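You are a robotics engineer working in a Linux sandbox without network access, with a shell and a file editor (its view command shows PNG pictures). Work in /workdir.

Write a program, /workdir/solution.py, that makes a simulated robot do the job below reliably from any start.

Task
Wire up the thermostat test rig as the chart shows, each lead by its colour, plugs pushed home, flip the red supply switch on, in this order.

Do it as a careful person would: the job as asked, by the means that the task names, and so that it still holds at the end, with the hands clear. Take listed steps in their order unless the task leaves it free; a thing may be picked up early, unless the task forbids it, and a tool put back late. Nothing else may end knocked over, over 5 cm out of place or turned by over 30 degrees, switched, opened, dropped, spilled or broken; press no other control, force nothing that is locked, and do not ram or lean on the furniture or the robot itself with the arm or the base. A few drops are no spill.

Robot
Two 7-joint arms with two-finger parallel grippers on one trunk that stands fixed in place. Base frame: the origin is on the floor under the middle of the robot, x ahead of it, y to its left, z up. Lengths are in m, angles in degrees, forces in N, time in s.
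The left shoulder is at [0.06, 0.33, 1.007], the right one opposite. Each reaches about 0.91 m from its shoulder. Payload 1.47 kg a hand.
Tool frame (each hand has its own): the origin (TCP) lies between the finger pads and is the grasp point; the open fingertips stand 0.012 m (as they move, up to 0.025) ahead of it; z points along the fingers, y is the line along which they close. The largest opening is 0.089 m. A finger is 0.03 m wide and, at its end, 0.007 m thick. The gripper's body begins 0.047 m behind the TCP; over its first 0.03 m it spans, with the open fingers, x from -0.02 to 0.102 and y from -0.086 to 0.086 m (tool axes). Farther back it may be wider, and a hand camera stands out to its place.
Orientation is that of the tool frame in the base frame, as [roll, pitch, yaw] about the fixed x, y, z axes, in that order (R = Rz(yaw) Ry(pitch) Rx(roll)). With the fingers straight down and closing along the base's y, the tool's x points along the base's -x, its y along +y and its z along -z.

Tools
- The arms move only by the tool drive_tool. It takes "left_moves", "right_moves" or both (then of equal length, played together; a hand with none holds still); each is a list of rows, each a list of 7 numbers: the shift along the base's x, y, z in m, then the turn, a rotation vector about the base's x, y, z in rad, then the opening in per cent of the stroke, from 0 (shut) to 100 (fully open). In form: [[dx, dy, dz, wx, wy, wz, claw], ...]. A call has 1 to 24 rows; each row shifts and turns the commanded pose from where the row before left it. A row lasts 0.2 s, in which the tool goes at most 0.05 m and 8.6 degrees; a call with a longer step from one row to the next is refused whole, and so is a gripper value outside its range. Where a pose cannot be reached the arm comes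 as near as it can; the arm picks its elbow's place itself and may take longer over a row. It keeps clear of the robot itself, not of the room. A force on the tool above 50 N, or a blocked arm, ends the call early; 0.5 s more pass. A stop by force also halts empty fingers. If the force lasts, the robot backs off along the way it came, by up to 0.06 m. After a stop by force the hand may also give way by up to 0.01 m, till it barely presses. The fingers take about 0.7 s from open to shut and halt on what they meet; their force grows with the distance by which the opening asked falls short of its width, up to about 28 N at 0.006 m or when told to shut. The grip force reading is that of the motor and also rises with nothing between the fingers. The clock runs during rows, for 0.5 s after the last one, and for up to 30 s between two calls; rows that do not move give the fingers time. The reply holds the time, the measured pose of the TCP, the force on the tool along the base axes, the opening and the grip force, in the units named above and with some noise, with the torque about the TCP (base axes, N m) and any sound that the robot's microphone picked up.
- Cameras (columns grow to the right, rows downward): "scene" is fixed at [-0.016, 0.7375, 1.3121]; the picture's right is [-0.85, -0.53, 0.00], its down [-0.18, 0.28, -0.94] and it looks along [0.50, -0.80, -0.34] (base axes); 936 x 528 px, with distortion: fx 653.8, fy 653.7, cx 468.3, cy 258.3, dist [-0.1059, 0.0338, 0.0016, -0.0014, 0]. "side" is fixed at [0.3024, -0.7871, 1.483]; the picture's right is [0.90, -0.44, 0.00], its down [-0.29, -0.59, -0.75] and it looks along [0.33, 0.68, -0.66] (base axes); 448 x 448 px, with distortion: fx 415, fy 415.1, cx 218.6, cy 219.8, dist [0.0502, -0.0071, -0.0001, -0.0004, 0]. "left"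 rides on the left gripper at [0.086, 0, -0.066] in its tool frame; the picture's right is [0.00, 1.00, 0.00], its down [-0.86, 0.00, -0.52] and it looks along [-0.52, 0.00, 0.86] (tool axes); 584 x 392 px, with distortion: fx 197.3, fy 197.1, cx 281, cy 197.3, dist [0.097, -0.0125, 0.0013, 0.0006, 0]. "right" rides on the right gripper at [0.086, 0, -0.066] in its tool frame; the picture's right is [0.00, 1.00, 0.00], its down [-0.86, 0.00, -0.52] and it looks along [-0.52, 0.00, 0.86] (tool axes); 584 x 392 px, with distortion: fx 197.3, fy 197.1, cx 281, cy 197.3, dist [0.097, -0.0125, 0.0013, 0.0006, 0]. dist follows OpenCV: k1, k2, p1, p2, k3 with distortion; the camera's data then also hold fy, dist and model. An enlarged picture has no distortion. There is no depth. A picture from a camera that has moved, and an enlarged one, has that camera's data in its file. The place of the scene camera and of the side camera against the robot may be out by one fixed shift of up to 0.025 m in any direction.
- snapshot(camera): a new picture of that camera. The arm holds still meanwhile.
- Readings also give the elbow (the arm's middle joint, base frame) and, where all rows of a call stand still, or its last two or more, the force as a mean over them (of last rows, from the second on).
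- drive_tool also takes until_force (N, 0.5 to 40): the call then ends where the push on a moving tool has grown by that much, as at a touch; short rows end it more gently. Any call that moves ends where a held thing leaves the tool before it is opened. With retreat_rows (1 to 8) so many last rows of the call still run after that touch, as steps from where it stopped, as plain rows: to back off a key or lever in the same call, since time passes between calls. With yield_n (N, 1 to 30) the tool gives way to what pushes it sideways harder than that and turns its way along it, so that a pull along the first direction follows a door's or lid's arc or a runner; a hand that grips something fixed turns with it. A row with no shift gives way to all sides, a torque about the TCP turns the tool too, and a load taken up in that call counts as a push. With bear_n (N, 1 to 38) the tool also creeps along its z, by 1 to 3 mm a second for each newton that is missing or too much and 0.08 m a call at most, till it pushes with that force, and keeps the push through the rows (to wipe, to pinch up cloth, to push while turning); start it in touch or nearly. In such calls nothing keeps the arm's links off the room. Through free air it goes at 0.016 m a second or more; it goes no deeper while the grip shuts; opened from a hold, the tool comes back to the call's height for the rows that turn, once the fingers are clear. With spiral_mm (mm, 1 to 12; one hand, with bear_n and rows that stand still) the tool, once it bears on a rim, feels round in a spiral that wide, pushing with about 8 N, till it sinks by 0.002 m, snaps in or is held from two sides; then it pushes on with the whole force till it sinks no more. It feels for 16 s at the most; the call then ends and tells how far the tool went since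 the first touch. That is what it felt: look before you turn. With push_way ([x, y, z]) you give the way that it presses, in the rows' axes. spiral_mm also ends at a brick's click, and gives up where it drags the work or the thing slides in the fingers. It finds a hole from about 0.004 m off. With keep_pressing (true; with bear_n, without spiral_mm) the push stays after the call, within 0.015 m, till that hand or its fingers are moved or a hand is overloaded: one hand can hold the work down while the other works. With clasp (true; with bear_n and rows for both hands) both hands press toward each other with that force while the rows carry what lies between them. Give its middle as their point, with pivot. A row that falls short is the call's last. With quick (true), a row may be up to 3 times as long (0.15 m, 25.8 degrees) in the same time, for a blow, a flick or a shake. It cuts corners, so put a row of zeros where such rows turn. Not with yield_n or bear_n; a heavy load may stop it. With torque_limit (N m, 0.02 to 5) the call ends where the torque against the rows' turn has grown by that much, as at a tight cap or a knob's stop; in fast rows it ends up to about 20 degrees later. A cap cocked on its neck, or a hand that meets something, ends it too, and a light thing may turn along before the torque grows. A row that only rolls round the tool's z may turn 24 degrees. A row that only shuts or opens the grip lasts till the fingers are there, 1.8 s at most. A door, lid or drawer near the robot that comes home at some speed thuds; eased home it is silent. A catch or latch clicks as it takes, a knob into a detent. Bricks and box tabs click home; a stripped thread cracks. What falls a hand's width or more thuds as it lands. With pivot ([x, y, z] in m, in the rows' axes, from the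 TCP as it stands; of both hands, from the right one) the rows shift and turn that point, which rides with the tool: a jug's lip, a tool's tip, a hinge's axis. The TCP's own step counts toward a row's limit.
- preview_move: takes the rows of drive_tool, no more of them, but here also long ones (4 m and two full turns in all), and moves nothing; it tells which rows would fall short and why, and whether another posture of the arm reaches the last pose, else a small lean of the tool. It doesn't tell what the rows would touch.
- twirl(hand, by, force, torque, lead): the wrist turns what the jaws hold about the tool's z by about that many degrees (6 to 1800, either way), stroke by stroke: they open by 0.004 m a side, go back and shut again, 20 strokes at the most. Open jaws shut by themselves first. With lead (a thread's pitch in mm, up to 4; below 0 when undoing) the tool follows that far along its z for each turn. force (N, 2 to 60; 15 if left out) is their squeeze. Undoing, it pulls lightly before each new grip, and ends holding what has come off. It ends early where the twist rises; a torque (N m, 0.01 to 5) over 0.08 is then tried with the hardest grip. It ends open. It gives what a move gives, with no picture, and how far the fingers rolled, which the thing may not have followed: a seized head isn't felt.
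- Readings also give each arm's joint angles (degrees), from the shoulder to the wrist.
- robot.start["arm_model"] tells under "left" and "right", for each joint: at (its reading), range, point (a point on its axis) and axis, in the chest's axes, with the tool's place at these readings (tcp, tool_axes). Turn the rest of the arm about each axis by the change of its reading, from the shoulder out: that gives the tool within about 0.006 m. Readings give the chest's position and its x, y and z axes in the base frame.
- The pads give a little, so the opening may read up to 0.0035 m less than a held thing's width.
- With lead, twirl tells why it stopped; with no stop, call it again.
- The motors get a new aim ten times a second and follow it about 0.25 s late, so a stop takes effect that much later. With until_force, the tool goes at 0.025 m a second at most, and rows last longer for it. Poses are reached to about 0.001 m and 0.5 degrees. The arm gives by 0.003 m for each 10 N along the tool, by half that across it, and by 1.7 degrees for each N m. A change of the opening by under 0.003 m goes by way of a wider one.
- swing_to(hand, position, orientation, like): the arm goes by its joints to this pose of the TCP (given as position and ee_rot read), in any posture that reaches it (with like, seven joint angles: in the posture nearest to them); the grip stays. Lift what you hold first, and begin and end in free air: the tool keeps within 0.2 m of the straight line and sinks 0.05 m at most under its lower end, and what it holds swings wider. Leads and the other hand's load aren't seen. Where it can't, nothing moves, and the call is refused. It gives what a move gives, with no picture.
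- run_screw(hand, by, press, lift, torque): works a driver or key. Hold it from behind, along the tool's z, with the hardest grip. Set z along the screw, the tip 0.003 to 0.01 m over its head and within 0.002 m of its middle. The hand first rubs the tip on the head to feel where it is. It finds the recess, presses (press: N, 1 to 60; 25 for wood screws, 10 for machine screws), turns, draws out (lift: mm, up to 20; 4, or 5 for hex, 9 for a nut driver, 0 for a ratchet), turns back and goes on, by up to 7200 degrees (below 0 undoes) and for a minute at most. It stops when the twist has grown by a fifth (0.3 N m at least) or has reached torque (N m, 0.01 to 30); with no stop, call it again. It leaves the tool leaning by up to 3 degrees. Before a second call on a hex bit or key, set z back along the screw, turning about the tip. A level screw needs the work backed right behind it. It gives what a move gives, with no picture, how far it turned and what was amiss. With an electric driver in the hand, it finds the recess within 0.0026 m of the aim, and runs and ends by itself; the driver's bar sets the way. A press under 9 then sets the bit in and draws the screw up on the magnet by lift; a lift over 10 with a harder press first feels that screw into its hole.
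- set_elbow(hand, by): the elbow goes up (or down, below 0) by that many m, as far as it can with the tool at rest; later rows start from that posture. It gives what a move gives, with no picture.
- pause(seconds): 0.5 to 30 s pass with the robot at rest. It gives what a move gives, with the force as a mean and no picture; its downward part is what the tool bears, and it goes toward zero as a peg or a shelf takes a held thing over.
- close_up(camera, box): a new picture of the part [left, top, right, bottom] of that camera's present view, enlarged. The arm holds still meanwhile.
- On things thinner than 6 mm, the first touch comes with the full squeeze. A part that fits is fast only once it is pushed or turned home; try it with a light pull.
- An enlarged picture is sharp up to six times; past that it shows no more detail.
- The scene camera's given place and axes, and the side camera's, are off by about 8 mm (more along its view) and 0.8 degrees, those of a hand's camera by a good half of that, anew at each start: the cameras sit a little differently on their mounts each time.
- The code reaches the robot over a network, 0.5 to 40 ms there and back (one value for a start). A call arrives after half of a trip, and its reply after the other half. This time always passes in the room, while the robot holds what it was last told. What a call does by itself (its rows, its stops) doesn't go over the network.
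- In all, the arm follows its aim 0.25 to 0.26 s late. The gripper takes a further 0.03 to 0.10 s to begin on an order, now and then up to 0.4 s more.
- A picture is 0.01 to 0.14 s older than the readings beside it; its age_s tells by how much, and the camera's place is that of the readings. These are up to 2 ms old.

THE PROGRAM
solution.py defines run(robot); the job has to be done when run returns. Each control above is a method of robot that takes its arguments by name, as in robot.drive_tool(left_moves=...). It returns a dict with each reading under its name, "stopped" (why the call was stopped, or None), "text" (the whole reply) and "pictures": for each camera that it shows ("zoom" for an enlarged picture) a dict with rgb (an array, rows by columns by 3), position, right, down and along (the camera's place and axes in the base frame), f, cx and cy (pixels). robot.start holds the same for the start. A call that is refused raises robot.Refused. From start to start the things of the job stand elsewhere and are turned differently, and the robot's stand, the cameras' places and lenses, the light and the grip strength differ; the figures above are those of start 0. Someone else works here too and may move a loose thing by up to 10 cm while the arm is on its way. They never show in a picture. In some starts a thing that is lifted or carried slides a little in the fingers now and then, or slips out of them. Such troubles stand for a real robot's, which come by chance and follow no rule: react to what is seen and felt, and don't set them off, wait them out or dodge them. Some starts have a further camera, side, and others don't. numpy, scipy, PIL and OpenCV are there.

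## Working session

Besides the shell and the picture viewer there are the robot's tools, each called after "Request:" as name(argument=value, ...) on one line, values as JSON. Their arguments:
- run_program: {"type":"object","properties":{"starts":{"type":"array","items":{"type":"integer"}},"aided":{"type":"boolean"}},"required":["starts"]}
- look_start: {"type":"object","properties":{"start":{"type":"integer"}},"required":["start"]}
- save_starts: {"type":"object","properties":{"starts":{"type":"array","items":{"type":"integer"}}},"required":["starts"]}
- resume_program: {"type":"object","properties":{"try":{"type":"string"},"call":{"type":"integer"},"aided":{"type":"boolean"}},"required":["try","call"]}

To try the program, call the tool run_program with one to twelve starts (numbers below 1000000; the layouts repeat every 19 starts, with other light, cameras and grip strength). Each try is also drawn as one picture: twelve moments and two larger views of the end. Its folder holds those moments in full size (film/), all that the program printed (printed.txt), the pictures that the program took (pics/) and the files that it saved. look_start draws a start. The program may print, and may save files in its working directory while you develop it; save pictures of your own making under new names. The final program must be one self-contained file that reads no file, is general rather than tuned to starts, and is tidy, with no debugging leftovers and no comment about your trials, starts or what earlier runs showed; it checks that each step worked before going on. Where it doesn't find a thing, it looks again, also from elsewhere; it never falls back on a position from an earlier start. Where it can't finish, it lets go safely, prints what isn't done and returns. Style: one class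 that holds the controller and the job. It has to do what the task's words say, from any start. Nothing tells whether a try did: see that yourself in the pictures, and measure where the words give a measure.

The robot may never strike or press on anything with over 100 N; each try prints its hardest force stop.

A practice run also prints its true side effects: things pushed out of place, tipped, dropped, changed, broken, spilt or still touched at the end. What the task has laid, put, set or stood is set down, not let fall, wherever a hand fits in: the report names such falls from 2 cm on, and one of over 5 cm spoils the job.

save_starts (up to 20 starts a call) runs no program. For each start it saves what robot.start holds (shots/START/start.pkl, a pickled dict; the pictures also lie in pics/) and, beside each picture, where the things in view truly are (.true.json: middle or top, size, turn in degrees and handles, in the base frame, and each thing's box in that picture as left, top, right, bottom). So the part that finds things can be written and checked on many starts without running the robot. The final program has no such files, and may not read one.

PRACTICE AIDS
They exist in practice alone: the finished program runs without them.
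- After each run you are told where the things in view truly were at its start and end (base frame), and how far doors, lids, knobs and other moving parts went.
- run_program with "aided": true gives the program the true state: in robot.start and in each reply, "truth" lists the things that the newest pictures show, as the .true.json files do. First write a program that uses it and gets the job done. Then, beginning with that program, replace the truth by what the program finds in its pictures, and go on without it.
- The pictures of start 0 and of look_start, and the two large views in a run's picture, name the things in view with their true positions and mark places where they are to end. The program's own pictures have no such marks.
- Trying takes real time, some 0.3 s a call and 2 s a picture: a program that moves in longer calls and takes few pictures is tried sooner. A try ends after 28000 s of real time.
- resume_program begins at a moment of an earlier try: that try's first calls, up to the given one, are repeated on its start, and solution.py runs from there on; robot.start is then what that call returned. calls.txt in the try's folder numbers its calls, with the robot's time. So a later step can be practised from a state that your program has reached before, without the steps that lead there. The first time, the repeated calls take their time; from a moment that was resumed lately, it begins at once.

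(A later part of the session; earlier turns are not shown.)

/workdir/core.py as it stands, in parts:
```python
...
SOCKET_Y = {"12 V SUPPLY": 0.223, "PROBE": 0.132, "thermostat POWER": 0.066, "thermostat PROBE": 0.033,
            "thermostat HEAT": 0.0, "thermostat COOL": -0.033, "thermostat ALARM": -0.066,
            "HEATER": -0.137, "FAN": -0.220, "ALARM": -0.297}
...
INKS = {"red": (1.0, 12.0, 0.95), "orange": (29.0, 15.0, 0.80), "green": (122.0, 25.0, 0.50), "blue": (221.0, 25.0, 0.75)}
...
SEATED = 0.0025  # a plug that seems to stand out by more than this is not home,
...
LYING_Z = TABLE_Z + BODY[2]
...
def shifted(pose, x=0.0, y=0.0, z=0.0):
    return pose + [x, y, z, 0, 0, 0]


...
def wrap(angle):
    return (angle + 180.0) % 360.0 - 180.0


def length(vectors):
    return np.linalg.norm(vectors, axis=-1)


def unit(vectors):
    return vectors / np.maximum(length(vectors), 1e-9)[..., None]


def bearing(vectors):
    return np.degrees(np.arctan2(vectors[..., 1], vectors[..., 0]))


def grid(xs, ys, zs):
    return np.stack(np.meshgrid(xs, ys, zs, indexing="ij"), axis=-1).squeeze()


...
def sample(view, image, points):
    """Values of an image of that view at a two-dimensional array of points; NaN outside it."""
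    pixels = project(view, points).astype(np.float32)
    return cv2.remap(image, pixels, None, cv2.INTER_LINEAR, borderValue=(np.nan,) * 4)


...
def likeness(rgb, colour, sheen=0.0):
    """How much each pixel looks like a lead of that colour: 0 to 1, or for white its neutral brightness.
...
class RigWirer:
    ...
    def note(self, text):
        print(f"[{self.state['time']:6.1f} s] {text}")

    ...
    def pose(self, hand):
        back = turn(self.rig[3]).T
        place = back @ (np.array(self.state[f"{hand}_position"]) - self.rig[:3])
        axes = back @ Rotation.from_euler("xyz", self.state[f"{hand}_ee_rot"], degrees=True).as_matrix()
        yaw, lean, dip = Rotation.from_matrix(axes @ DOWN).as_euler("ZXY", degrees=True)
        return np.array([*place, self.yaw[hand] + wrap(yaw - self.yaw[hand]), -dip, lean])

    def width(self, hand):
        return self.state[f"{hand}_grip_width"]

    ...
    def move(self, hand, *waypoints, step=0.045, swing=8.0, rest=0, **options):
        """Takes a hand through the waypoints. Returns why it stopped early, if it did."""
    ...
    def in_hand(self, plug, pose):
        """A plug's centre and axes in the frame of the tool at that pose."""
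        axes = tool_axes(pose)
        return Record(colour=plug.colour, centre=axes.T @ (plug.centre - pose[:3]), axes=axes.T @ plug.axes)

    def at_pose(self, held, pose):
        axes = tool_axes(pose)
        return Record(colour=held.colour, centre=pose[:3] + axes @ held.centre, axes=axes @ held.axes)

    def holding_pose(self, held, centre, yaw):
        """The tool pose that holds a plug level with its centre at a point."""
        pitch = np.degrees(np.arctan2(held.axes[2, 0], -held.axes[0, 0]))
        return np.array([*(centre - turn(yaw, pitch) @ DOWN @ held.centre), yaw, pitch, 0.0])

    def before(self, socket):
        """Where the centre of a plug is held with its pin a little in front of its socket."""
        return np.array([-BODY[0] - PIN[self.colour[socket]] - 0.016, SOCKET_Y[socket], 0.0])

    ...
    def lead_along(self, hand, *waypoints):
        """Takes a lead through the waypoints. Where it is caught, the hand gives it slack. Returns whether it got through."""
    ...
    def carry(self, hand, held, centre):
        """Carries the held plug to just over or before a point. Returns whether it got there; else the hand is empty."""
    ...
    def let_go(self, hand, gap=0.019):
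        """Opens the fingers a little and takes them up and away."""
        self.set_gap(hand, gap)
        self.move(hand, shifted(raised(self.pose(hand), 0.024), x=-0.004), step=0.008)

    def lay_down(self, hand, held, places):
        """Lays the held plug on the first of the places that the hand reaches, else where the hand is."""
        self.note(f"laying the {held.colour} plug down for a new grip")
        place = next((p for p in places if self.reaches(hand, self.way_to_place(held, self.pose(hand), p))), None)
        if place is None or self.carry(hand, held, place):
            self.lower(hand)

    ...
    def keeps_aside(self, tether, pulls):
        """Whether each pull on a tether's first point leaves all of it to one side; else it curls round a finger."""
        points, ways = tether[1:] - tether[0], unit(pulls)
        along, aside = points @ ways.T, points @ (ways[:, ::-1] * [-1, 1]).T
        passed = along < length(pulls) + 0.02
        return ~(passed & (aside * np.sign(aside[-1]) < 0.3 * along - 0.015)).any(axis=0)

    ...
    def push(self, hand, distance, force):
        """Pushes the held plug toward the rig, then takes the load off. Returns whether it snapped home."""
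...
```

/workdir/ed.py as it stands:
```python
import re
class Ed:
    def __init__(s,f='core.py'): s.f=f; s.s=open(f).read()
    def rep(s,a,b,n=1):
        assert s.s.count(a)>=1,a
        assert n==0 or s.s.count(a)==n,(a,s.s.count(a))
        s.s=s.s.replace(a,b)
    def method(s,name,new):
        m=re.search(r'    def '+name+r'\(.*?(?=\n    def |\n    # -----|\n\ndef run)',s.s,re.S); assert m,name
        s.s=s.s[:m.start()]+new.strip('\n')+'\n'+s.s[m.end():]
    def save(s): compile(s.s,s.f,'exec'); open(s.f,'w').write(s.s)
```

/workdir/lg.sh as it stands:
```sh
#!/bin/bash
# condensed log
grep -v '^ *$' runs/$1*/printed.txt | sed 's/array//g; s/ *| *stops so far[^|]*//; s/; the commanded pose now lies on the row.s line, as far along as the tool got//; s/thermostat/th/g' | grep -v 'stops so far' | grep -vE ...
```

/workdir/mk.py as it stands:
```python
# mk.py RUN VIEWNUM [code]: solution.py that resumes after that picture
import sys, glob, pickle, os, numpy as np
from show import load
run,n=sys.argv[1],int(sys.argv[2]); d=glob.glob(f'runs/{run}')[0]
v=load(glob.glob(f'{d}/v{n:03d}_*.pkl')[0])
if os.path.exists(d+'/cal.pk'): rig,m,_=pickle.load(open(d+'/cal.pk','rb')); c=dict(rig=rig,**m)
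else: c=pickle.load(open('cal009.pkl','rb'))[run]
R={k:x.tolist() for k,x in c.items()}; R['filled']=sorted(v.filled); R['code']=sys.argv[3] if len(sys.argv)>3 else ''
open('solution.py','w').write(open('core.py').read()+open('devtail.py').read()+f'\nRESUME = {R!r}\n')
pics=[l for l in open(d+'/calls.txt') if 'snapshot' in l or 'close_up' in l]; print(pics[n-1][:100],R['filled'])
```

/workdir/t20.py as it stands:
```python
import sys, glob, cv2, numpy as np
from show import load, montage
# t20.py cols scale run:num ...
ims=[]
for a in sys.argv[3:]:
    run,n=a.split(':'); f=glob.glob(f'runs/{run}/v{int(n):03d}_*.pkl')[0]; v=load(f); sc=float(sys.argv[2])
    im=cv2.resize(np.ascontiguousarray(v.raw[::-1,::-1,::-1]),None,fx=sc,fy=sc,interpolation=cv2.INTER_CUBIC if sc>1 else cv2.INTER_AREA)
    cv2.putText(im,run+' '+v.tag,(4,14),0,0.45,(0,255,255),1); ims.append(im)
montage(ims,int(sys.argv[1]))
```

View /workdir/view/a.png

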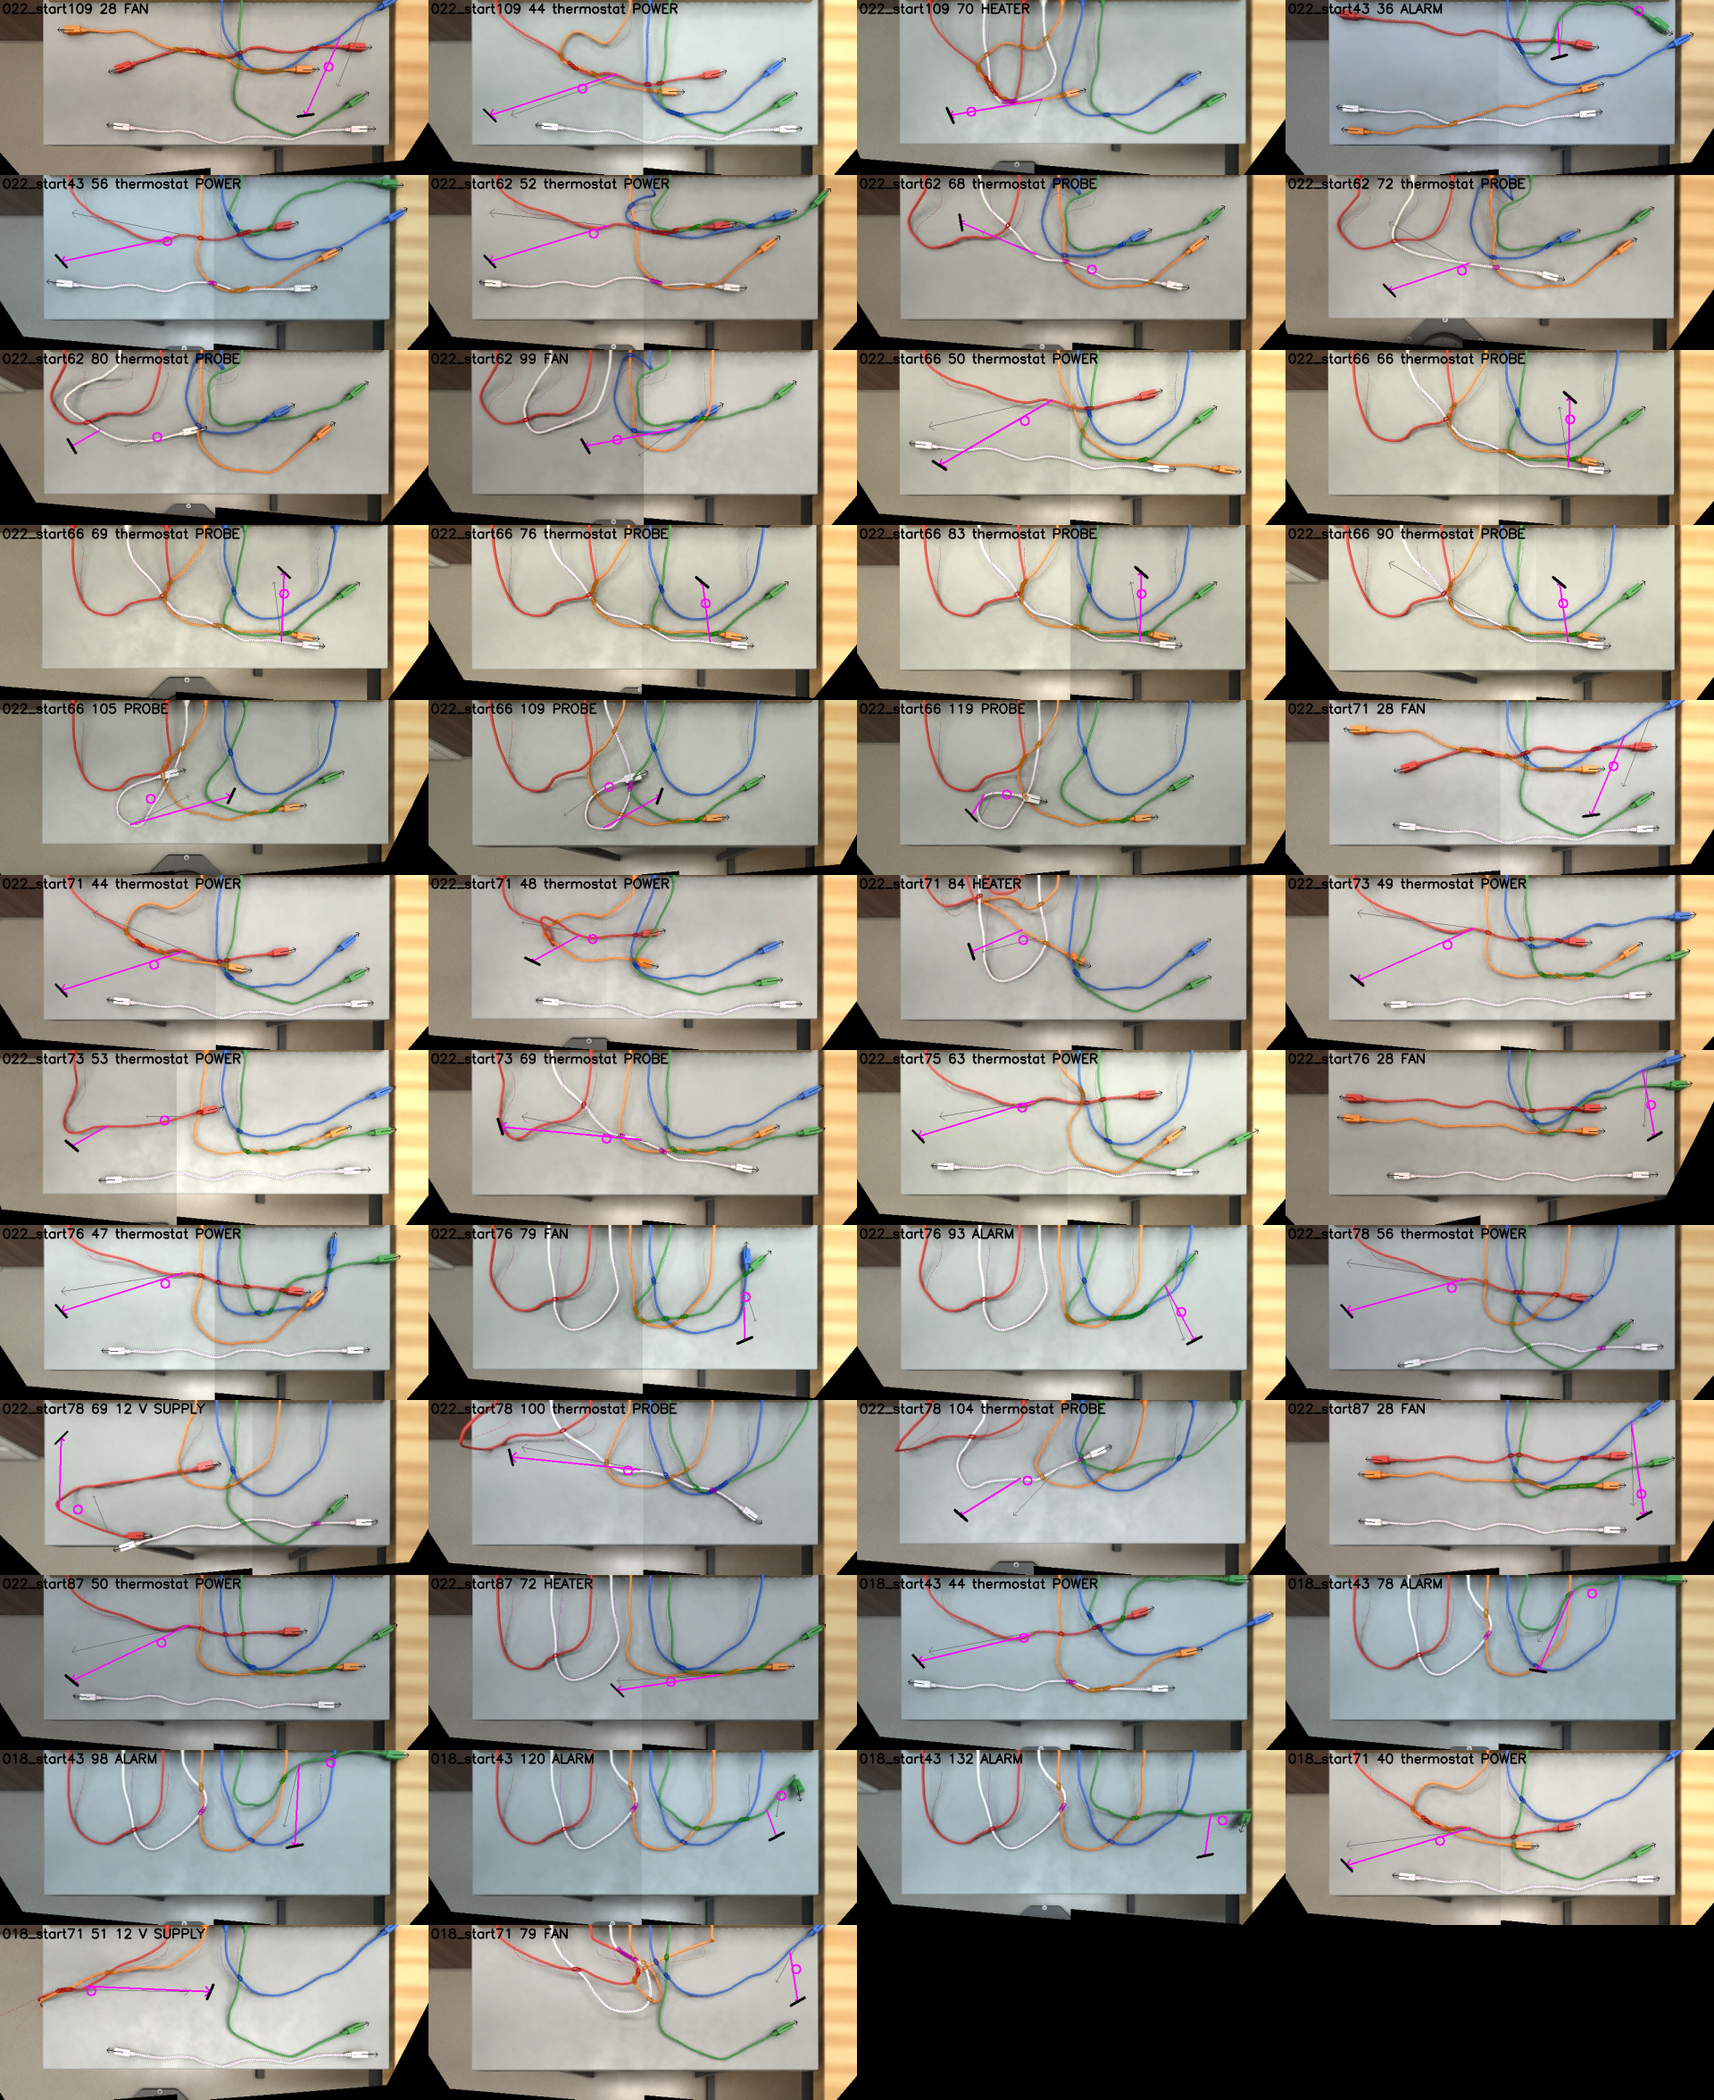

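```bash
cd /workdir; python3 t20.py 3 0.6 022_start87:58 022_start62:91 015_start38:20 018_start71:93 022_start62:20 018_start71:65 && echo ok;  ./lg.sh 013_start33 'mouth|chart|grips|plan to|FORCE|closed' 135 | grep -A3 "557.4 s" | sed 's/ j \[.*//'
```

```text
ok
[ 557.4 s] pressing the plug in PROBE home
    push True went [4.7 0.4 0.2] F [-2.7, 1.6, -0.3] w 0.0125
     v076_seating white at [-14.8 131.8   0. ] shift [ 0.2 -0.2  0. ] turn [2.3 0.  0.8] rise -0.0 sup 1.00 1.00
  survey v077 t=575.0 try 0: r L396 ; o L396 (-141,191,-2); g L444 (-197,-280,-65); b L432 (-10,-346,-49); w L450 (-260,-194,-103)
```

View /workdir/view/a.png

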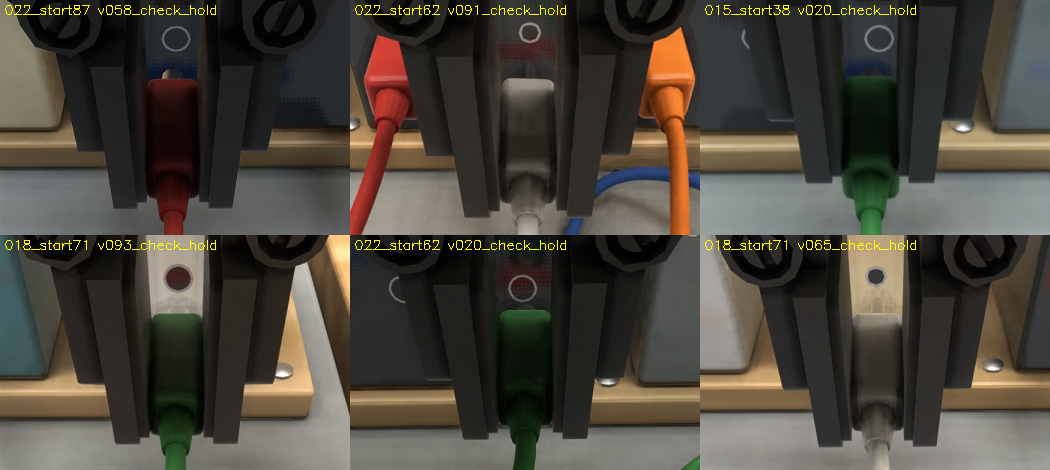

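```bash
cd /workdir; cat > e6.py <<'E'
from ed import Ed
e=Ed()
e.rep('''            usable = ((unit(pulls) @ unit(chord) > 0.1) & (length(pulls) > 0.03) & self.keeps_aside(line[i::5], pulls)
                      & ((slack > 0.025 + 0.00035 * np.abs(wrap(bearing(tethers) - bearing(chord)))) | (not end.tied)))
''','''            usable = (unit(pulls) @ unit(chord) > 0.1) & (length(pulls) > 0.03) & self.keeps_aside(line[i::5], pulls)
            if end.tied:  # the cable needs room to turn back to its socket
                usable &= (slack > 0.025 + 0.02 * length(unit(tethers) - unit(chord))) & (length(tethers) > 0.09)
''')
e.rep('''    def insert(self, hand, held, socket):''','''    def is_crossed(self, plug, view):
        """Whether the view shows a lead of another colour across the pin of a plug."""
        ahead = plug.centre + grid(np.arange(0.018, 0.044, 0.001), [-0.003, 0, 0.003], [0.003]) @ plug.axes.T
        return any((sample(view, likeness(view.rgb, ink), ahead) > 0.6).all(axis=1).any()
                   for ink in INKS if ink != plug.colour)

    def come_over(self, hand, ready):
        """Backs the held plug, nose down, off a cable on its pin, and brings it down before its socket from above."""
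        self.note("taking the plug over what is in its way")
        back, near = shifted(ready, x=-0.08) - [0, 0, 0, 0, 20, 0], shifted(ready, x=0.010)
        self.lead_along(hand, back, shifted(back, z=0.055), shifted(near, z=0.055), near)

    def insert(self, hand, held, socket):''')
e.rep('''                return False
            mouth = self''','''                return False
            if rise == 0.0 and self.is_crossed(self.at_pose(held, ready), view):
                self.come_over(hand, ready)
                continue
            mouth = self''')
e.rep("for rise in (0.0, 0.002, -0.002):","for attempt, rise in enumerate((0.0, 0.0, 0.002, -0.002)):")
e.rep("if rise == 0.0 and self.is_crossed","if attempt % 2 == 0 and self.is_crossed")
e.rep('''        if self.width(hand) > 0.009 and (self.push(hand, standoff + 0.013, 22) or standoff < SEATED):
            self.home.add(socket)
        self.let_go(hand)
''','''        if self.width(hand) < 0.009:
            self.let_go(hand)
        elif self.push(hand, standoff + 0.013, 22) or standoff < SEATED:
            self.home.add(socket)
            self.let_go(hand)
        else:
            self.replug(hand, self.in_hand(plug, grasp), socket)

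    def replug(self, hand, held, socket):
        """Pulls out the held plug, which something keeps from going home, and plugs it in anew."""
        self.note(f"the plug in {socket} does not go home")
        ready = self.holding_pose(held, self.before(socket), 360.0 * round(self.pose(hand)[3] / 360.0))
        if self.move(hand, shifted(self.pose(hand), x=-0.022), step=0.002, until_force=22):
            self.let_go(hand)
            return
        self.come_over(hand, ready)
        self.plug_in(hand, held, socket, [np.array([-0.09, SOCKET_Y[socket], LYING_Z])])
''')
e.rep('''    def seating_view(self''','''    def plug_in(self, hand, held, socket, places):
        """Lets go of the held plug in its socket or, failing that, on one of the places. Returns whether it is in."""
        if not self.insert(hand, held, socket):
            self.lay_down(hand, held, places)
            return False
        self.let_go(hand)
        return True

    def seating_view(self''')
e.rep('''        elif self.carry(hand, held, self.before(socket)):
            if not self.insert(hand, held, socket):
                self.lay_down(hand, held, places)
                return
            self.let_go(hand)
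            self.seating''','''        elif self.carry(hand, held, self.before(socket)) and self.plug_in(hand, held, socket, places):
            self.seating''')
e.save()
E
python3 e6.py; python3 mk.py 022_start71 63 "
d.home.discard('PROBE'); d.seat.pop('PROBE', None); d.filled.add('PROBE')
def ex():
    d.inspect('PROBE'); d.look('right'); d.survey('right', 0)
d.run = ex"
```

```text
358 551.3 s close_up
 ['12 V SUPPLY', 'thermostat ALARM', 'thermostat COOL', 'thermostat HEAT', 'thermostat POWER']
```

Request:
resume_program(try="022_start71", call=358)

```text
start 71: the program ran to its end; ended at 596 s after 38 calls; force stops 0; side effects: none; picture: runs/023_start71/film.png
truly, at the start (base frame, m): red lead middle [0.58, -0.211, 0.745]; red plug middle [0.549, 0.003, 0.746], turned 120.0 degrees; red plug middle [0.587, -0.43, 0.746], turned -176.0 degrees; white lead middle [0.437, -0.213, 0.743]; white plug middle [0.439, 0.009, 0.746], turned 103.0 degrees; white plug middle [0.434, -0.436, 0.746], turned 95.0 degrees; orange lead middle [0.586, -0.119, 0.743]; orange plug middle [0.616, 0.091, 0.746], turned 43.0 degrees; orange plug middle [0.545, -0.332, 0.746], turned 168.0 degrees; blue lead middle [0.624, -0.127, 0.744]; blue plug middle [0.573, 0.084, 0.746], turned 140.0 degrees; blue plug middle [0.633, -0.346, 0.746], turned 126.0 degrees; green lead middle [0.492, -0.118, 0.743]; green plug middle [0.5, 0.102, 0.746], turned 107.0 degrees; green plug middle [0.482, -0.338, 0.746], turned 96.0 degrees; red supply switch middle [0.709, 0.078, 0.825], turned to -12.0 degrees (shut -12.0, open 12.0)
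truly, at the end (base frame, m): red lead middle [0.516, -0.258, 0.745]; red plug middle [0.489, -0.045, 0.746], turned 92.0 degrees; red plug middle [0.595, -0.46, 0.746], turned -171.0 degrees; white lead middle [0.511, -0.144, 0.756]; white plug middle [0.667, -0.013, 0.786], turned -160.0 degrees; white plug middle [0.414, -0.341, 0.746], turned -14.0 degrees; orange lead middle [0.527, -0.204, 0.751]; orange plug middle [0.665, -0.145, 0.785], turned -133.0 degrees; orange plug middle [0.543, -0.382, 0.746], turned 39.0 degrees; blue lead middle [0.518, -0.247, 0.755]; blue plug middle [0.665, -0.178, 0.786], turned -147.0 degrees; blue plug middle [0.549, -0.413, 0.746], turned 45.0 degrees; green lead middle [0.497, -0.265, 0.754]; green plug middle [0.665, -0.211, 0.786], turned 155.0 degrees; green plug middle [0.488, -0.429, 0.746], turned 57.0 degrees; red supply switch middle [0.709, 0.078, 0.825], turned to -12.0 degrees (shut -12.0, open 12.0)
truly, parts that move: red supply switch turns from -12 (shut) to 12 (open) degrees: -12 at the start, -12 to -12 on the way, -12 at the end
                                                                                                                                                                                                                                                                                                                                                                                                                                                                                                                                                                                                                                                                                                                                                                                                                                                                                                                                                                                                                                                                                                                                                                                                                                                                                                                                    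                                                                                                                                                                                                                                                                                                                                                                                                                                                                                                                                                                                                                                                                                                                                                                                                                                                                                                                                                                                                                                                                                                                                                                                        
RESULT home 4 switch False tries [0, 0, 0, 0, 0, 0, 0, 0, 0, 0] pics 7
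```

```bash
cd /workdir; ls runs | tail -3; ./lg.sh 023_start71 'mouth|chart' 170; cp core.py core_v7a.py; diff <(head -358 runs/022_start71/calls.txt) <(head -358 runs/023_start71/calls.txt) | head -8
```

```text
022_start78
022_start87
023_start71
     v001_seating white at [-14.8 132.    0. ] shift [0.2 0.  0. ] turn [0.4 0.  0.3] rise -0.0 sup 1.00 1.00
[ 560.3 s] pressing the plug in PROBE home
    closed True width 0.0123 off [-0.7 -0.1 -0.1] [ 0.1 -0.1  0. ] F [-1.2, -1.4, -0.3] grip 28.0
      >> 570.1 push stopped in row 9 (right hand): FORCE
    push False went [0.2 0.4 0.1] F [0.5, 0.2, 0.2] w 0.0123 j [  26.   45.    4.   80.   -9.   48. -146.]
     v002_seating white at [-14.7 132.3  -0. ] shift [ 0.3  0.3 -0. ] turn [-1.5  0.1 -0.4] rise -0.0 sup 1.00 1.00
     v006_seating red at [-15. 223.   0.] shift [0. 0. 0.] turn [0. 0. 0.] rise 0.0 sup 0.00 0.00
[ 586.6 s] there is no plug in 12 V SUPPLY
     v007_seating red at [-15.  66.   0.] shift [0. 0. 0.] turn [0. 0. 0.] rise 0.0 sup 0.00 0.00
[ 595.8 s] there is no plug in th POWER
  survey v006 t=595.8 try 0: r L444 (-86,-315,-63) (-191,99,87); o L438 (-137,-237,-65); g L444 (-192,-284,-58); b L438 (-132,-268,-54); w L450 (-264,-194,-106)
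RESULT home 4 switch False tries [0, 0, 0, 0, 0, 0, 0, 0, 0, 0] pics 7
7,354c7,354
< 7 11.6 s swing_to
< 8 11.6 s preview_move
< 9 12.9 s drive_tool
< 10 14.1 s pause
< 11 14.1 s close_up
< 12 16.1 s swing_to
< 13 16.1 s preview_move
```

```bash
cd /workdir; paste <(sed -n '1,12p;352,362p' runs/022_start71/calls.txt | cut -c1-40) <(sed -n '1,12p;352,362p' runs/023_start71/calls.txt| cut -c1-40); wc -l runs/022_start71/calls.txt runs/023_start71/calls.txt; grep -n "close_up\|snapshot" runs/022_start71/calls.txt | sed -n '44,46p;57,63p'
```

```text
1 1.2 s drive_tool	1 1.2 s drive_tool
2 2.3 s drive_tool	2 2.3 s drive_tool
3 3.5 s pause	3 3.5 s pause
4 3.6 s snapshot	4 3.6 s snapshot
5 3.6 s snapshot	5 3.6 s snapshot
6 9.9 s swing_to	6 9.9 s swing_to
7 11.6 s swing_to	7 12.2 s swing_to
8 11.6 s preview_move	8 12.2 s preview_move
9 12.9 s drive_tool	9 13.5 s drive_tool
10 14.1 s pause	10 14.7 s pause
11 14.1 s close_up	11 14.7 s close_up
12 16.1 s swing_to	12 16.6 s swing_to
352 543.8 s drive_tool	352 543.2 s drive_tool
353 546.3 s drive_tool	353 545.5 s drive_tool
354 547.7 s drive_tool	354 547.6 s drive_tool
355 549.0 s drive_tool	355 549.0 s drive_tool
356 550.0 s drive_tool	356 549.9 s drive_tool
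357 551.2 s pause	357 551.1 s pause
358 551.3 s close_up	358 551.1 s close_up
359 552.9 s drive_tool	359 551.2 s snapshot
360 555.0 s swing_to	360 551.2 s snapshot
361 557.8 s swing_to	361 552.2 s pause
362 559.6 s drive_tool	362 553.5 s drive_tool
  761 runs/022_start71/calls.txt
  396 runs/023_start71/calls.txt
 1157 total
242:242 363.1 s close_up
243:243 363.1 s close_up
248:248 375.0 s close_up
323:323 497.3 s close_up
328:328 504.4 s close_up
329:329 504.4 s close_up
333:333 513.3 s close_up
336:336 516.1 s close_up
347:347 536.0 s close_up
358:358 551.3 s close_up
```

```bash
cd /workdir; python3 mk.py 022_start71 63 "
d.filled -= {'12 V SUPPLY', 'thermostat POWER'}; d.filled.add('PROBE'); d.home = set(d.filled)
def ex():
    push = d.push
    for s in ('PROBE', 'thermostat COOL', 'thermostat ALARM'):
        def once(hand, distance, force):
            d.push = push; push(hand, distance, force); return False
        d.push = once
        seating = d.seating
        def first(hand, socket):
            d.seating = seating; p = seating(hand, socket); p.centre[0] -= 0.003; return p
        d.seating = first
        d.home.discard(s); d.seat.pop(s, None); d.inspect(s)
    d.survey('right', 0)
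d.run = ex"
```

```text
358 551.3 s close_up
 ['12 V SUPPLY', 'thermostat ALARM', 'thermostat COOL', 'thermostat HEAT', 'thermostat POWER']
```

Request:
resume_program(try="022_start71", call=358)

```text
start 71: the program ran to its end; ended at 650 s after 77 calls; force stops 0; side effects: none; picture: runs/024_start71/film.png
truly, at the start (base frame, m): red lead middle [0.58, -0.211, 0.745]; red plug middle [0.549, 0.003, 0.746], turned 120.0 degrees; red plug middle [0.587, -0.43, 0.746], turned -176.0 degrees; white lead middle [0.437, -0.213, 0.743]; white plug middle [0.439, 0.009, 0.746], turned 103.0 degrees; white plug middle [0.434, -0.436, 0.746], turned 95.0 degrees; orange lead middle [0.586, -0.119, 0.743]; orange plug middle [0.616, 0.091, 0.746], turned 43.0 degrees; orange plug middle [0.545, -0.332, 0.746], turned 168.0 degrees; blue lead middle [0.624, -0.127, 0.744]; blue plug middle [0.573, 0.084, 0.746], turned 140.0 degrees; blue plug middle [0.633, -0.346, 0.746], turned 126.0 degrees; green lead middle [0.492, -0.118, 0.743]; green plug middle [0.5, 0.102, 0.746], turned 107.0 degrees; green plug middle [0.482, -0.338, 0.746], turned 96.0 degrees; red supply switch middle [0.709, 0.078, 0.825], turned to -12.0 degrees (shut -12.0, open 12.0)
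truly, at the end (base frame, m): red lead middle [0.516, -0.258, 0.745]; red plug middle [0.489, -0.045, 0.746], turned 118.0 degrees; red plug middle [0.595, -0.461, 0.746], turned -167.0 degrees; white lead middle [0.51, -0.143, 0.756]; white plug middle [0.667, -0.013, 0.785], turned -165.0 degrees; white plug middle [0.414, -0.34, 0.746], turned -16.0 degrees; orange lead middle [0.527, -0.203, 0.752]; orange plug middle [0.665, -0.144, 0.786], turned -134.0 degrees; orange plug middle [0.543, -0.382, 0.746], turned 72.0 degrees; blue lead middle [0.518, -0.246, 0.755]; blue plug middle [0.665, -0.177, 0.786], turned 90.0 degrees; blue plug middle [0.549, -0.413, 0.746], turned 44.0 degrees; green lead middle [0.497, -0.265, 0.755]; green plug middle [0.665, -0.211, 0.786], turned 118.0 degrees; green plug middle [0.488, -0.429, 0.746], turned 57.0 degrees; red supply switch middle [0.709, 0.078, 0.825], turned to -12.0 degrees (shut -12.0, open 12.0)
truly, parts that move: red supply switch turns from -12 (shut) to 12 (open) degrees: -12 at the start, -12 to -12 on the way, -12 at the end
                                                                                                                                                                                                                                                                                                                                                                                                                                                                                                                                                                                                                                                                                                                                                                                                                                                                                                                                                                                                                                                                                                                                                                                                                                                                                                                                      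                                                                                                                                                                                                                                                                                                                                                                                                                                                                                                                                                                                                                                                                                                                                                                                                                                                                                                                                                                                                                                                                                                                                                                                      
RESULT home 4 switch False tries [0, 0, 0, 0, 0, 0, 0, 0, 0, 0] pics 9
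```

```bash
cd /workdir; ./lg.sh 024_start71 'mouth|chart' 150
```

```text
     v001_seating white at [-14.7 132.    0. ] shift [0.3 0.  0. ] turn [0.5 0.  0.3] rise -0.0 sup 1.00 1.00
[ 560.1 s] pressing the plug in PROBE home
    closed True width 0.0126 off [-0.9 -0.3  0.8] [-0.4  0.1  0.3] F [-2.6, 1.7, -1.3] grip 27.9
      >> 570.8 push stopped in row 9 (right hand): FORCE
    push False went [ 0.2  0.3 -0.3] F [-1.6, 0.7, 0.7] w 0.0126 j [  25.   45.    6.   82.  -10.   47. -145.]
[ 570.8 s] the plug in PROBE does not go home
      >> 573.7 replug heard: pop
[ 573.7 s] taking the plug over what is in its way
     v002_check_hold white at [-45.7 132.7   2.2] shift [0.  0.4 1.9] turn [-2.   1.3 -1.1] rise -1.3 sup 0.90 1.00
      >> 598.4 push stopped in row 14 (right hand): FORCE
    push False went [10.   0.6  1.2] F [-1.1, 0.7, 1.3] w 0.0126 j [  24.   43.    7.   84.  -13.   45. -143.]
      >> 601.5 push heard: snap | stopped in row 11 (right hand): FORCE
    push True went [4.  0.1 0.4] F [-2.3, -0.4, 3.2] w 0.0126 j [  24.   44.    7.   82.  -12.   47. -143.]
     v003_seating white at [-15.2 132.1   0. ] shift [-0.2  0.1  0. ] turn [0.1 0.  0.3] rise -0.0 sup 1.00 1.00
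     v004_seating blue at [-14.  -32.9  -0. ] shift [ 1.   0.1 -0. ] turn [-1.4 -0.1 -0. ] rise 0.1 sup 1.00 1.00
[ 609.9 s] pressing the plug in th COOL home
    closed True width 0.0123 off [-1.3 -0.2  0.1] [ 0.2 -0.1 -0.1] F [-2.0, -1.0, 2.0] grip 27.5
      >> 621.2 push stopped in row 10 (right hand): FORCE
    push False went [ 0.3  0.2 -0.2] F [-2.0, -1.3, -0.5] w 0.0123 j [   9.   34.    7.  101.   -9.   39. -159.]
     v005_seating blue at [-14.1 -32.9   0. ] shift [0.9 0.1 0. ] turn [-0.7 -0.   0. ] rise 0.0 sup 1.00 1.00
     v006_seating green at [-13.7 -65.6  -0. ] shift [ 1.3  0.4 -0. ] turn [ 1.1 -0.   0.1] rise 0.0 sup 0.96 0.82
[ 629.9 s] pressing the plug in th ALARM home
    closed True width 0.0121 off [-0.8 -0.   0. ] [-0.4  0.3 -0.2] F [-3.9, -2.6, 0.8] grip 28.0
      >> 641.2 push stopped in row 10 (right hand): FORCE
    push False went [ 0.5 -0.   0.1] F [-3.3, -2.8, -0.7] w 0.0121 j [   5.   32.    8.  103.  -10.   38. -162.]
     v007_seating green at [-13.9 -65.9   0. ] shift [1.1 0.1 0. ] turn [-0.4  0.   0. ] rise -0.0 sup 1.00 1.00
  survey v008 t=650.0 try 0: r L444 (-85,-315,-63) (-191,99,86); o L438 (-137,-237,-65); g L444 (-192,-284,-58); b L438 (-131,-268,-54); w L450 (-264,
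RESULT home 4 switch False tries [0, 0, 0, 0, 0, 0, 0, 0, 0, 0] pics 9
```

```bash
cd /workdir; cat core.py devtail.py > solution.py; cp core.py core_v7.py; python3 -c "import solution"; rm -rf runs/01[0-4]*/v*.pkl; df -h /workdir | tail -1
```

```text
/dev/vda        252G  3.9G   78G   5% /
```

Request:
run_program(starts=[128,147,85,104,97,116,81,100,92,95])

```text
start 128: the program ran to its end; ended at 1363 s after 902 calls; force stops 0; side effects: none; picture: runs/025_start128/film.png
truly, at the start (base frame, m): red lead middle [0.58, -0.211, 0.745]; red plug middle [0.549, 0.003, 0.746], turned 120.0 degrees; red plug middle [0.587, -0.43, 0.746], turned -176.0 degrees; white lead middle [0.437, -0.213, 0.743]; white plug middle [0.439, 0.009, 0.746], turned 103.0 degrees; white plug middle [0.434, -0.436, 0.746], turned 95.0 degrees; orange lead middle [0.586, -0.12, 0.743]; orange plug middle [0.616, 0.09, 0.746], turned 43.0 degrees; orange plug middle [0.545, -0.332, 0.746], turned 168.0 degrees; blue lead middle [0.624, -0.127, 0.744]; blue plug middle [0.573, 0.084, 0.746], turned 140.0 degrees; blue plug middle [0.633, -0.346, 0.746], turned 126.0 degrees; green lead middle [0.492, -0.118, 0.743]; green plug middle [0.5, 0.101, 0.746], turned 107.0 degrees; green plug middle [0.482, -0.339, 0.746], turned 96.0 degrees; red supply switch middle [0.709, 0.078, 0.825], turned to -12.0 degrees (shut -12.0, open 12.0)
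truly, at the end (base frame, m): red lead middle [0.59, -0.054, 0.77]; red plug middle [0.665, 0.077, 0.786], turned 101.0 degrees; red plug middle [0.665, -0.079, 0.786], turned 80.0 degrees; white lead middle [0.56, -0.096, 0.765]; white plug middle [0.667, -0.013, 0.786], turned -135.0 degrees; white plug middle [0.667, -0.112, 0.786], turned -85.0 degrees; orange lead middle [0.591, -0.157, 0.764]; orange plug middle [0.665, -0.145, 0.786], turned -145.0 degrees; orange plug middle [0.665, -0.282, 0.786], turned -91.0 degrees; blue lead middle [0.551, -0.229, 0.772]; blue plug middle [0.665, -0.178, 0.786], turned -128.0 degrees; blue plug middle [0.533, -0.13, 0.746], turned 177.0 degrees; green lead middle [0.564, -0.329, 0.763]; green plug middle [0.665, -0.211, 0.786], turned 179.0 degrees; green plug middle [0.665, -0.442, 0.786], turned -178.0 degrees; red supply switch middle [0.709, 0.078, 0.825], turned to -12.0 degrees (shut -12.0, open 12.0)
truly, parts that move: red supply switch turns from -12 (shut) to 12 (open) degrees: -12 at the start, -12 to -12 on the way, -12 at the end
                                                                                                                                                                                                                                                                                                                                                                                                                                                                                                                                                                                                                                                                                                                                                                                                                                                                                                                                                                                                                                                                                                                                                                                                                                                                                                                                     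                                                                                                                                                                                                                                                                                                                                                                                                                                                                                                                                                                                                                                                                                                                                                                                                                                                                                                                                                                                                                                                                                                                                                                                    
RESULT home 9 switch False tries [1, 1, 1, 1, 2, 1, 1, 1, 16, 1] pics 152

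start 147: the program ran to its end; ended at 1223 s after 780 calls; force stops 0; side effects: none; picture: runs/025_start147/film.png
truly, at the start (base frame, m): red lead middle [0.58, -0.211, 0.745]; red plug middle [0.549, 0.003, 0.746], turned 120.0 degrees; red plug middle [0.587, -0.43, 0.746], turned -176.0 degrees; white lead middle [0.437, -0.213, 0.743]; white plug middle [0.439, 0.009, 0.746], turned 103.0 degrees; white plug middle [0.434, -0.436, 0.746], turned 95.0 degrees; orange lead middle [0.586, -0.119, 0.743]; orange plug middle [0.616, 0.091, 0.746], turned 43.0 degrees; orange plug middle [0.545, -0.332, 0.746], turned 168.0 degrees; blue lead middle [0.624, -0.127, 0.744]; blue plug middle [0.573, 0.084, 0.746], turned 140.0 degrees; blue plug middle [0.633, -0.346, 0.746], turned 126.0 degrees; green lead middle [0.492, -0.118, 0.743]; green plug middle [0.5, 0.102, 0.746], turned 107.0 degrees; green plug middle [0.482, -0.338, 0.746], turned 96.0 degrees; red supply switch middle [0.709, 0.078, 0.825], turned to -12.0 degrees (shut -12.0, open 12.0)
truly, at the end (base frame, m): red lead middle [0.598, -0.026, 0.784]; red plug middle [0.665, 0.077, 0.786], turned 106.0 degrees; red plug middle [0.665, -0.079, 0.786], turned 90.0 degrees; white lead middle [0.57, -0.104, 0.765]; white plug middle [0.667, -0.013, 0.786], turned 8.0 degrees; white plug middle [0.668, -0.112, 0.786], turned -75.0 degrees; orange lead middle [0.607, -0.151, 0.777]; orange plug middle [0.665, -0.144, 0.786], turned 148.0 degrees; orange plug middle [0.665, -0.281, 0.786], turned 22.0 degrees; blue lead middle [0.559, -0.277, 0.761]; blue plug middle [0.665, -0.178, 0.786], turned -144.0 degrees; blue plug middle [0.665, -0.365, 0.786], turned 66.0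 degrees; green lead middle [0.564, -0.326, 0.761]; green plug middle [0.665, -0.211, 0.786], turned -171.0 degrees; green plug middle [0.665, -0.442, 0.785], turned -5.0 degrees; red supply switch middle [0.711, 0.078, 0.825], turned to 12.0 degrees (shut -12.0, open 12.0)
truly, parts that move: red supply switch turns from -12 (shut) to 12 (open) degrees: -12 at the start, -12 to 12 on the way, 12 at the end
                                                                                                                                                                                                                                                                                                                                                                                                                                                                                                                                                                                                                                                                                                                                                                                                                                                                                                                                                                                                                                                                                                                                                                                                                                                                                                                                                                                                                                                                                                                                                                                                                                                                                                                                                                                                                                                                                                                                                                                                                                                                 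                                                                                                                                                                                                                                                                                                                                                                                                                                                         
RESULT home 10 switch True tries [1, 1, 3, 1, 7, 1, 2, 3, 4, 1] pics 144

start 85: the program ran to its end; ended at 758 s after 504 calls; force stops 1, the hardest at 50 N; side effects: none; picture: runs/025_start85/film.png
truly, at the start (base frame, m): red lead middle [0.524, -0.051, 0.743]; red plug middle [0.515, 0.169, 0.747], turned 93.0 degrees; red plug middle [0.532, -0.271, 0.746], turned 162.0 degrees; white lead middle [0.425, 0.037, 0.743]; white plug middle [0.446, 0.258, 0.746], turned 97.0 degrees; white plug middle [0.402, -0.185, 0.746], turned 90.0 degrees; orange lead middle [0.506, 0.027, 0.743]; orange plug middle [0.528, 0.246, 0.746], turned -161.0 degrees; orange plug middle [0.473, -0.191, 0.746], turned 76.0 degrees; blue lead middle [0.565, -0.044, 0.743]; blue plug middle [0.548, 0.175, 0.746], turned 120.0 degrees; blue plug middle [0.582, -0.264, 0.746], turned 118.0 degrees; green lead middle [0.475, -0.037, 0.743]; green plug middle [0.473, 0.183, 0.746], turned 130.0 degrees; green plug middle [0.494, -0.256, 0.746], turned 84.0 degrees; red supply switch middle [0.659, 0.228, 0.825], turned to -12.0 degrees (shut -12.0, open 12.0)
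truly, at the end (base frame, m): red lead middle [0.506, 0.14, 0.76]; red plug middle [0.615, 0.228, 0.786], turned 168.0 degrees; red plug middle [0.615, 0.071, 0.786], turned -84.0 degrees; white lead middle [0.502, 0.093, 0.763]; white plug middle [0.617, 0.137, 0.786], turned 136.0 degrees; white plug middle [0.617, 0.038, 0.786], turned 92.0 degrees; orange lead middle [0.504, -0.055, 0.761]; orange plug middle [0.615, 0.005, 0.786], turned 173.0 degrees; orange plug middle [0.615, -0.132, 0.785], turned 30.0 degrees; blue lead middle [0.509, -0.124, 0.762]; blue plug middle [0.615, -0.028, 0.786], turned 17.0 degrees; blue plug middle [0.615, -0.215, 0.786], turned 18.0 degrees; green lead middle [0.513, -0.173, 0.765]; green plug middle [0.615, -0.061, 0.785], turned -171.0 degrees; green plug middle [0.615, -0.292, 0.786], turned 40.0 degrees; red supply switch middle [0.661, 0.228, 0.825], turned to 12.0 degrees (shut -12.0, open 12.0)
truly, parts that move: red supply switch turns from -12 (shut) to 12 (open) degrees: -12 at the start, -12 to 12 on the way, 12 at the end
                                                                                                                                                                                                                                                                                                                                                                                                                                                                                                                                                                                                                                                                                                                                                                                                                                                                                                                                                                                                                                                                                                                                                                                                                                                                                                                                                   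                                                                                                                                                                                                                                                                                                                                                                                                                                                                                                                                                                                                                                                                                                                                                                                                                                                                                                                                                                                                                                                                                                                                                                        
RESULT home 10 switch True tries [1, 1, 1, 1, 2, 2, 1, 1, 2, 1] pics 98

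start 104: the program ran to its end; ended at 808 s after 533 calls; force stops 0; side effects: none; picture: runs/025_start104/film.png
truly, at the start (base frame, m): red lead middle [0.524, -0.051, 0.743]; red plug middle [0.515, 0.169, 0.747], turned 93.0 degrees; red plug middle [0.532, -0.271, 0.746], turned 162.0 degrees; white lead middle [0.425, 0.037, 0.743]; white plug middle [0.446, 0.258, 0.746], turned 97.0 degrees; white plug middle [0.402, -0.185, 0.746], turned 90.0 degrees; orange lead middle [0.506, 0.027, 0.743]; orange plug middle [0.528, 0.246, 0.746], turned -161.0 degrees; orange plug middle [0.473, -0.191, 0.746], turned 76.0 degrees; blue lead middle [0.565, -0.044, 0.743]; blue plug middle [0.548, 0.175, 0.746], turned 120.0 degrees; blue plug middle [0.582, -0.264, 0.746], turned 118.0 degrees; green lead middle [0.475, -0.037, 0.743]; green plug middle [0.473, 0.183, 0.746], turned 130.0 degrees; green plug middle [0.494, -0.256, 0.746], turned 84.0 degrees; red supply switch middle [0.659, 0.228, 0.825], turned to -12.0 degrees (shut -12.0, open 12.0)
truly, at the end (base frame, m): red lead middle [0.505, 0.139, 0.761]; red plug middle [0.615, 0.228, 0.786], turned 154.0 degrees; red plug middle [0.615, 0.071, 0.786], turned -76.0 degrees; white lead middle [0.509, 0.108, 0.762]; white plug middle [0.617, 0.137, 0.786], turned -122.0 degrees; white plug middle [0.617, 0.038, 0.786], turned 11.0 degrees; orange lead middle [0.505, -0.052, 0.761]; orange plug middle [0.615, 0.006, 0.786], turned 146.0 degrees; orange plug middle [0.615, -0.132, 0.785], turned -26.0 degrees; blue lead middle [0.508, -0.121, 0.762]; blue plug middle [0.615, -0.028, 0.786], turned 157.0 degrees; blue plug middle [0.615, -0.215, 0.786], turned 48.0 degrees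; green lead middle [0.513, -0.173, 0.764]; green plug middle [0.615, -0.061, 0.786], turned -168.0 degrees; green plug middle [0.615, -0.292, 0.786], turned 2.0 degrees; red supply switch middle [0.661, 0.228, 0.825], turned to 12.0 degrees (shut -12.0, open 12.0)
truly, parts that move: red supply switch turns from -12 (shut) to 12 (open) degrees: -12 at the start, -12 to 12 on the way, 12 at the end
                                                                                                                                                                                                                                                                                                                                                                                                                                                                                                                                                                                                                                                                                                                                                                                                                                                                                                                                                                                                                                                                                                                                                                                                                                                                                                                                                                                                                                                                                                                                                                                                                                                                                                                                                                                                                                                                                                                                                                                                                                                                          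                                                                                                                                                                                                                                                                                                                                                                                                                                                
RESULT home 10 switch True tries [1, 1, 1, 1, 2, 2, 2, 1, 2, 1] pics 102

start 97: the program ran to its end; ended at 1650 s after 1053 calls; force stops 0; side effects: none; picture: runs/025_start97/film.png
truly, at the start (base frame, m): red lead middle [0.555, -0.218, 0.743]; red plug middle [0.553, -0.001, 0.747], turned 102.0 degrees; red plug middle [0.539, -0.437, 0.746], turned 100.0 degrees; white lead middle [0.449, -0.221, 0.743]; white plug middle [0.42, -0.005, 0.747], turned 113.0 degrees; white plug middle [0.446, -0.443, 0.746], turned 166.0 degrees; orange lead middle [0.562, -0.126, 0.744]; orange plug middle [0.563, 0.093, 0.746], turned 123.0 degrees; orange plug middle [0.571, -0.346, 0.746], turned 98.0 degrees; blue lead middle [0.627, -0.193, 0.743]; blue plug middle [0.624, 0.027, 0.746], turned 116.0 degrees; blue plug middle [0.629, -0.413, 0.746], turned 115.0 degrees; green lead middle [0.459, -0.108, 0.744]; green plug middle [0.445, 0.111, 0.746], turned 178.0 degrees; green plug middle [0.472, -0.327, 0.746], turned 4.0 degrees; red supply switch middle [0.709, 0.078, 0.825], turned to -12.0 degrees (shut -12.0, open 12.0)
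truly, at the end (base frame, m): red lead middle [0.556, 0.001, 0.763]; red plug middle [0.665, 0.078, 0.786], turned -168.0 degrees; red plug middle [0.665, -0.079, 0.786], turned -90.0 degrees; white lead middle [0.553, -0.06, 0.763]; white plug middle [0.667, -0.013, 0.786], turned -156.0 degrees; white plug middle [0.668, -0.112, 0.786], turned 90.0 degrees; orange lead middle [0.561, -0.187, 0.76]; orange plug middle [0.665, -0.144, 0.786], turned 126.0 degrees; orange plug middle [0.664, -0.282, 0.785], turned 17.0 degrees; blue lead middle [0.576, -0.247, 0.763]; blue plug middle [0.665, -0.177, 0.785], turned -130.0 degrees; blue plug middle [0.665, -0.365, 0.786], turned 90.0 degrees; green lead middle [0.493, -0.293, 0.748]; green plug middle [0.665, -0.211, 0.786], turned 159.0 degrees; green plug middle [0.38, -0.34, 0.617], turned 75.0 degrees; red supply switch middle [0.709, 0.078, 0.825], turned to -12.0 degrees (shut -12.0, open 12.0)
truly, parts that move: red supply switch turns from -12 (shut) to 12 (open) degrees: -12 at the start, -12 to -12 on the way, -12 at the end
                                                                                                                                                                                                                                                                                                                                                                                                                                                                                                                                                                                                                                                                                                                                                                                                                                                                                                                                                                                                                                                                                                                                                                                                                                                                                                                                          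                                                                                                                                                                                                                                                                                                                                                                                                                                                                                                                                                                                                                                                                                                                                                                                                                                                                                                                                                                                                                                                                                                                                                                               
RESULT home 9 switch False tries [1, 1, 1, 1, 2, 1, 5, 1, 4, 16] pics 188

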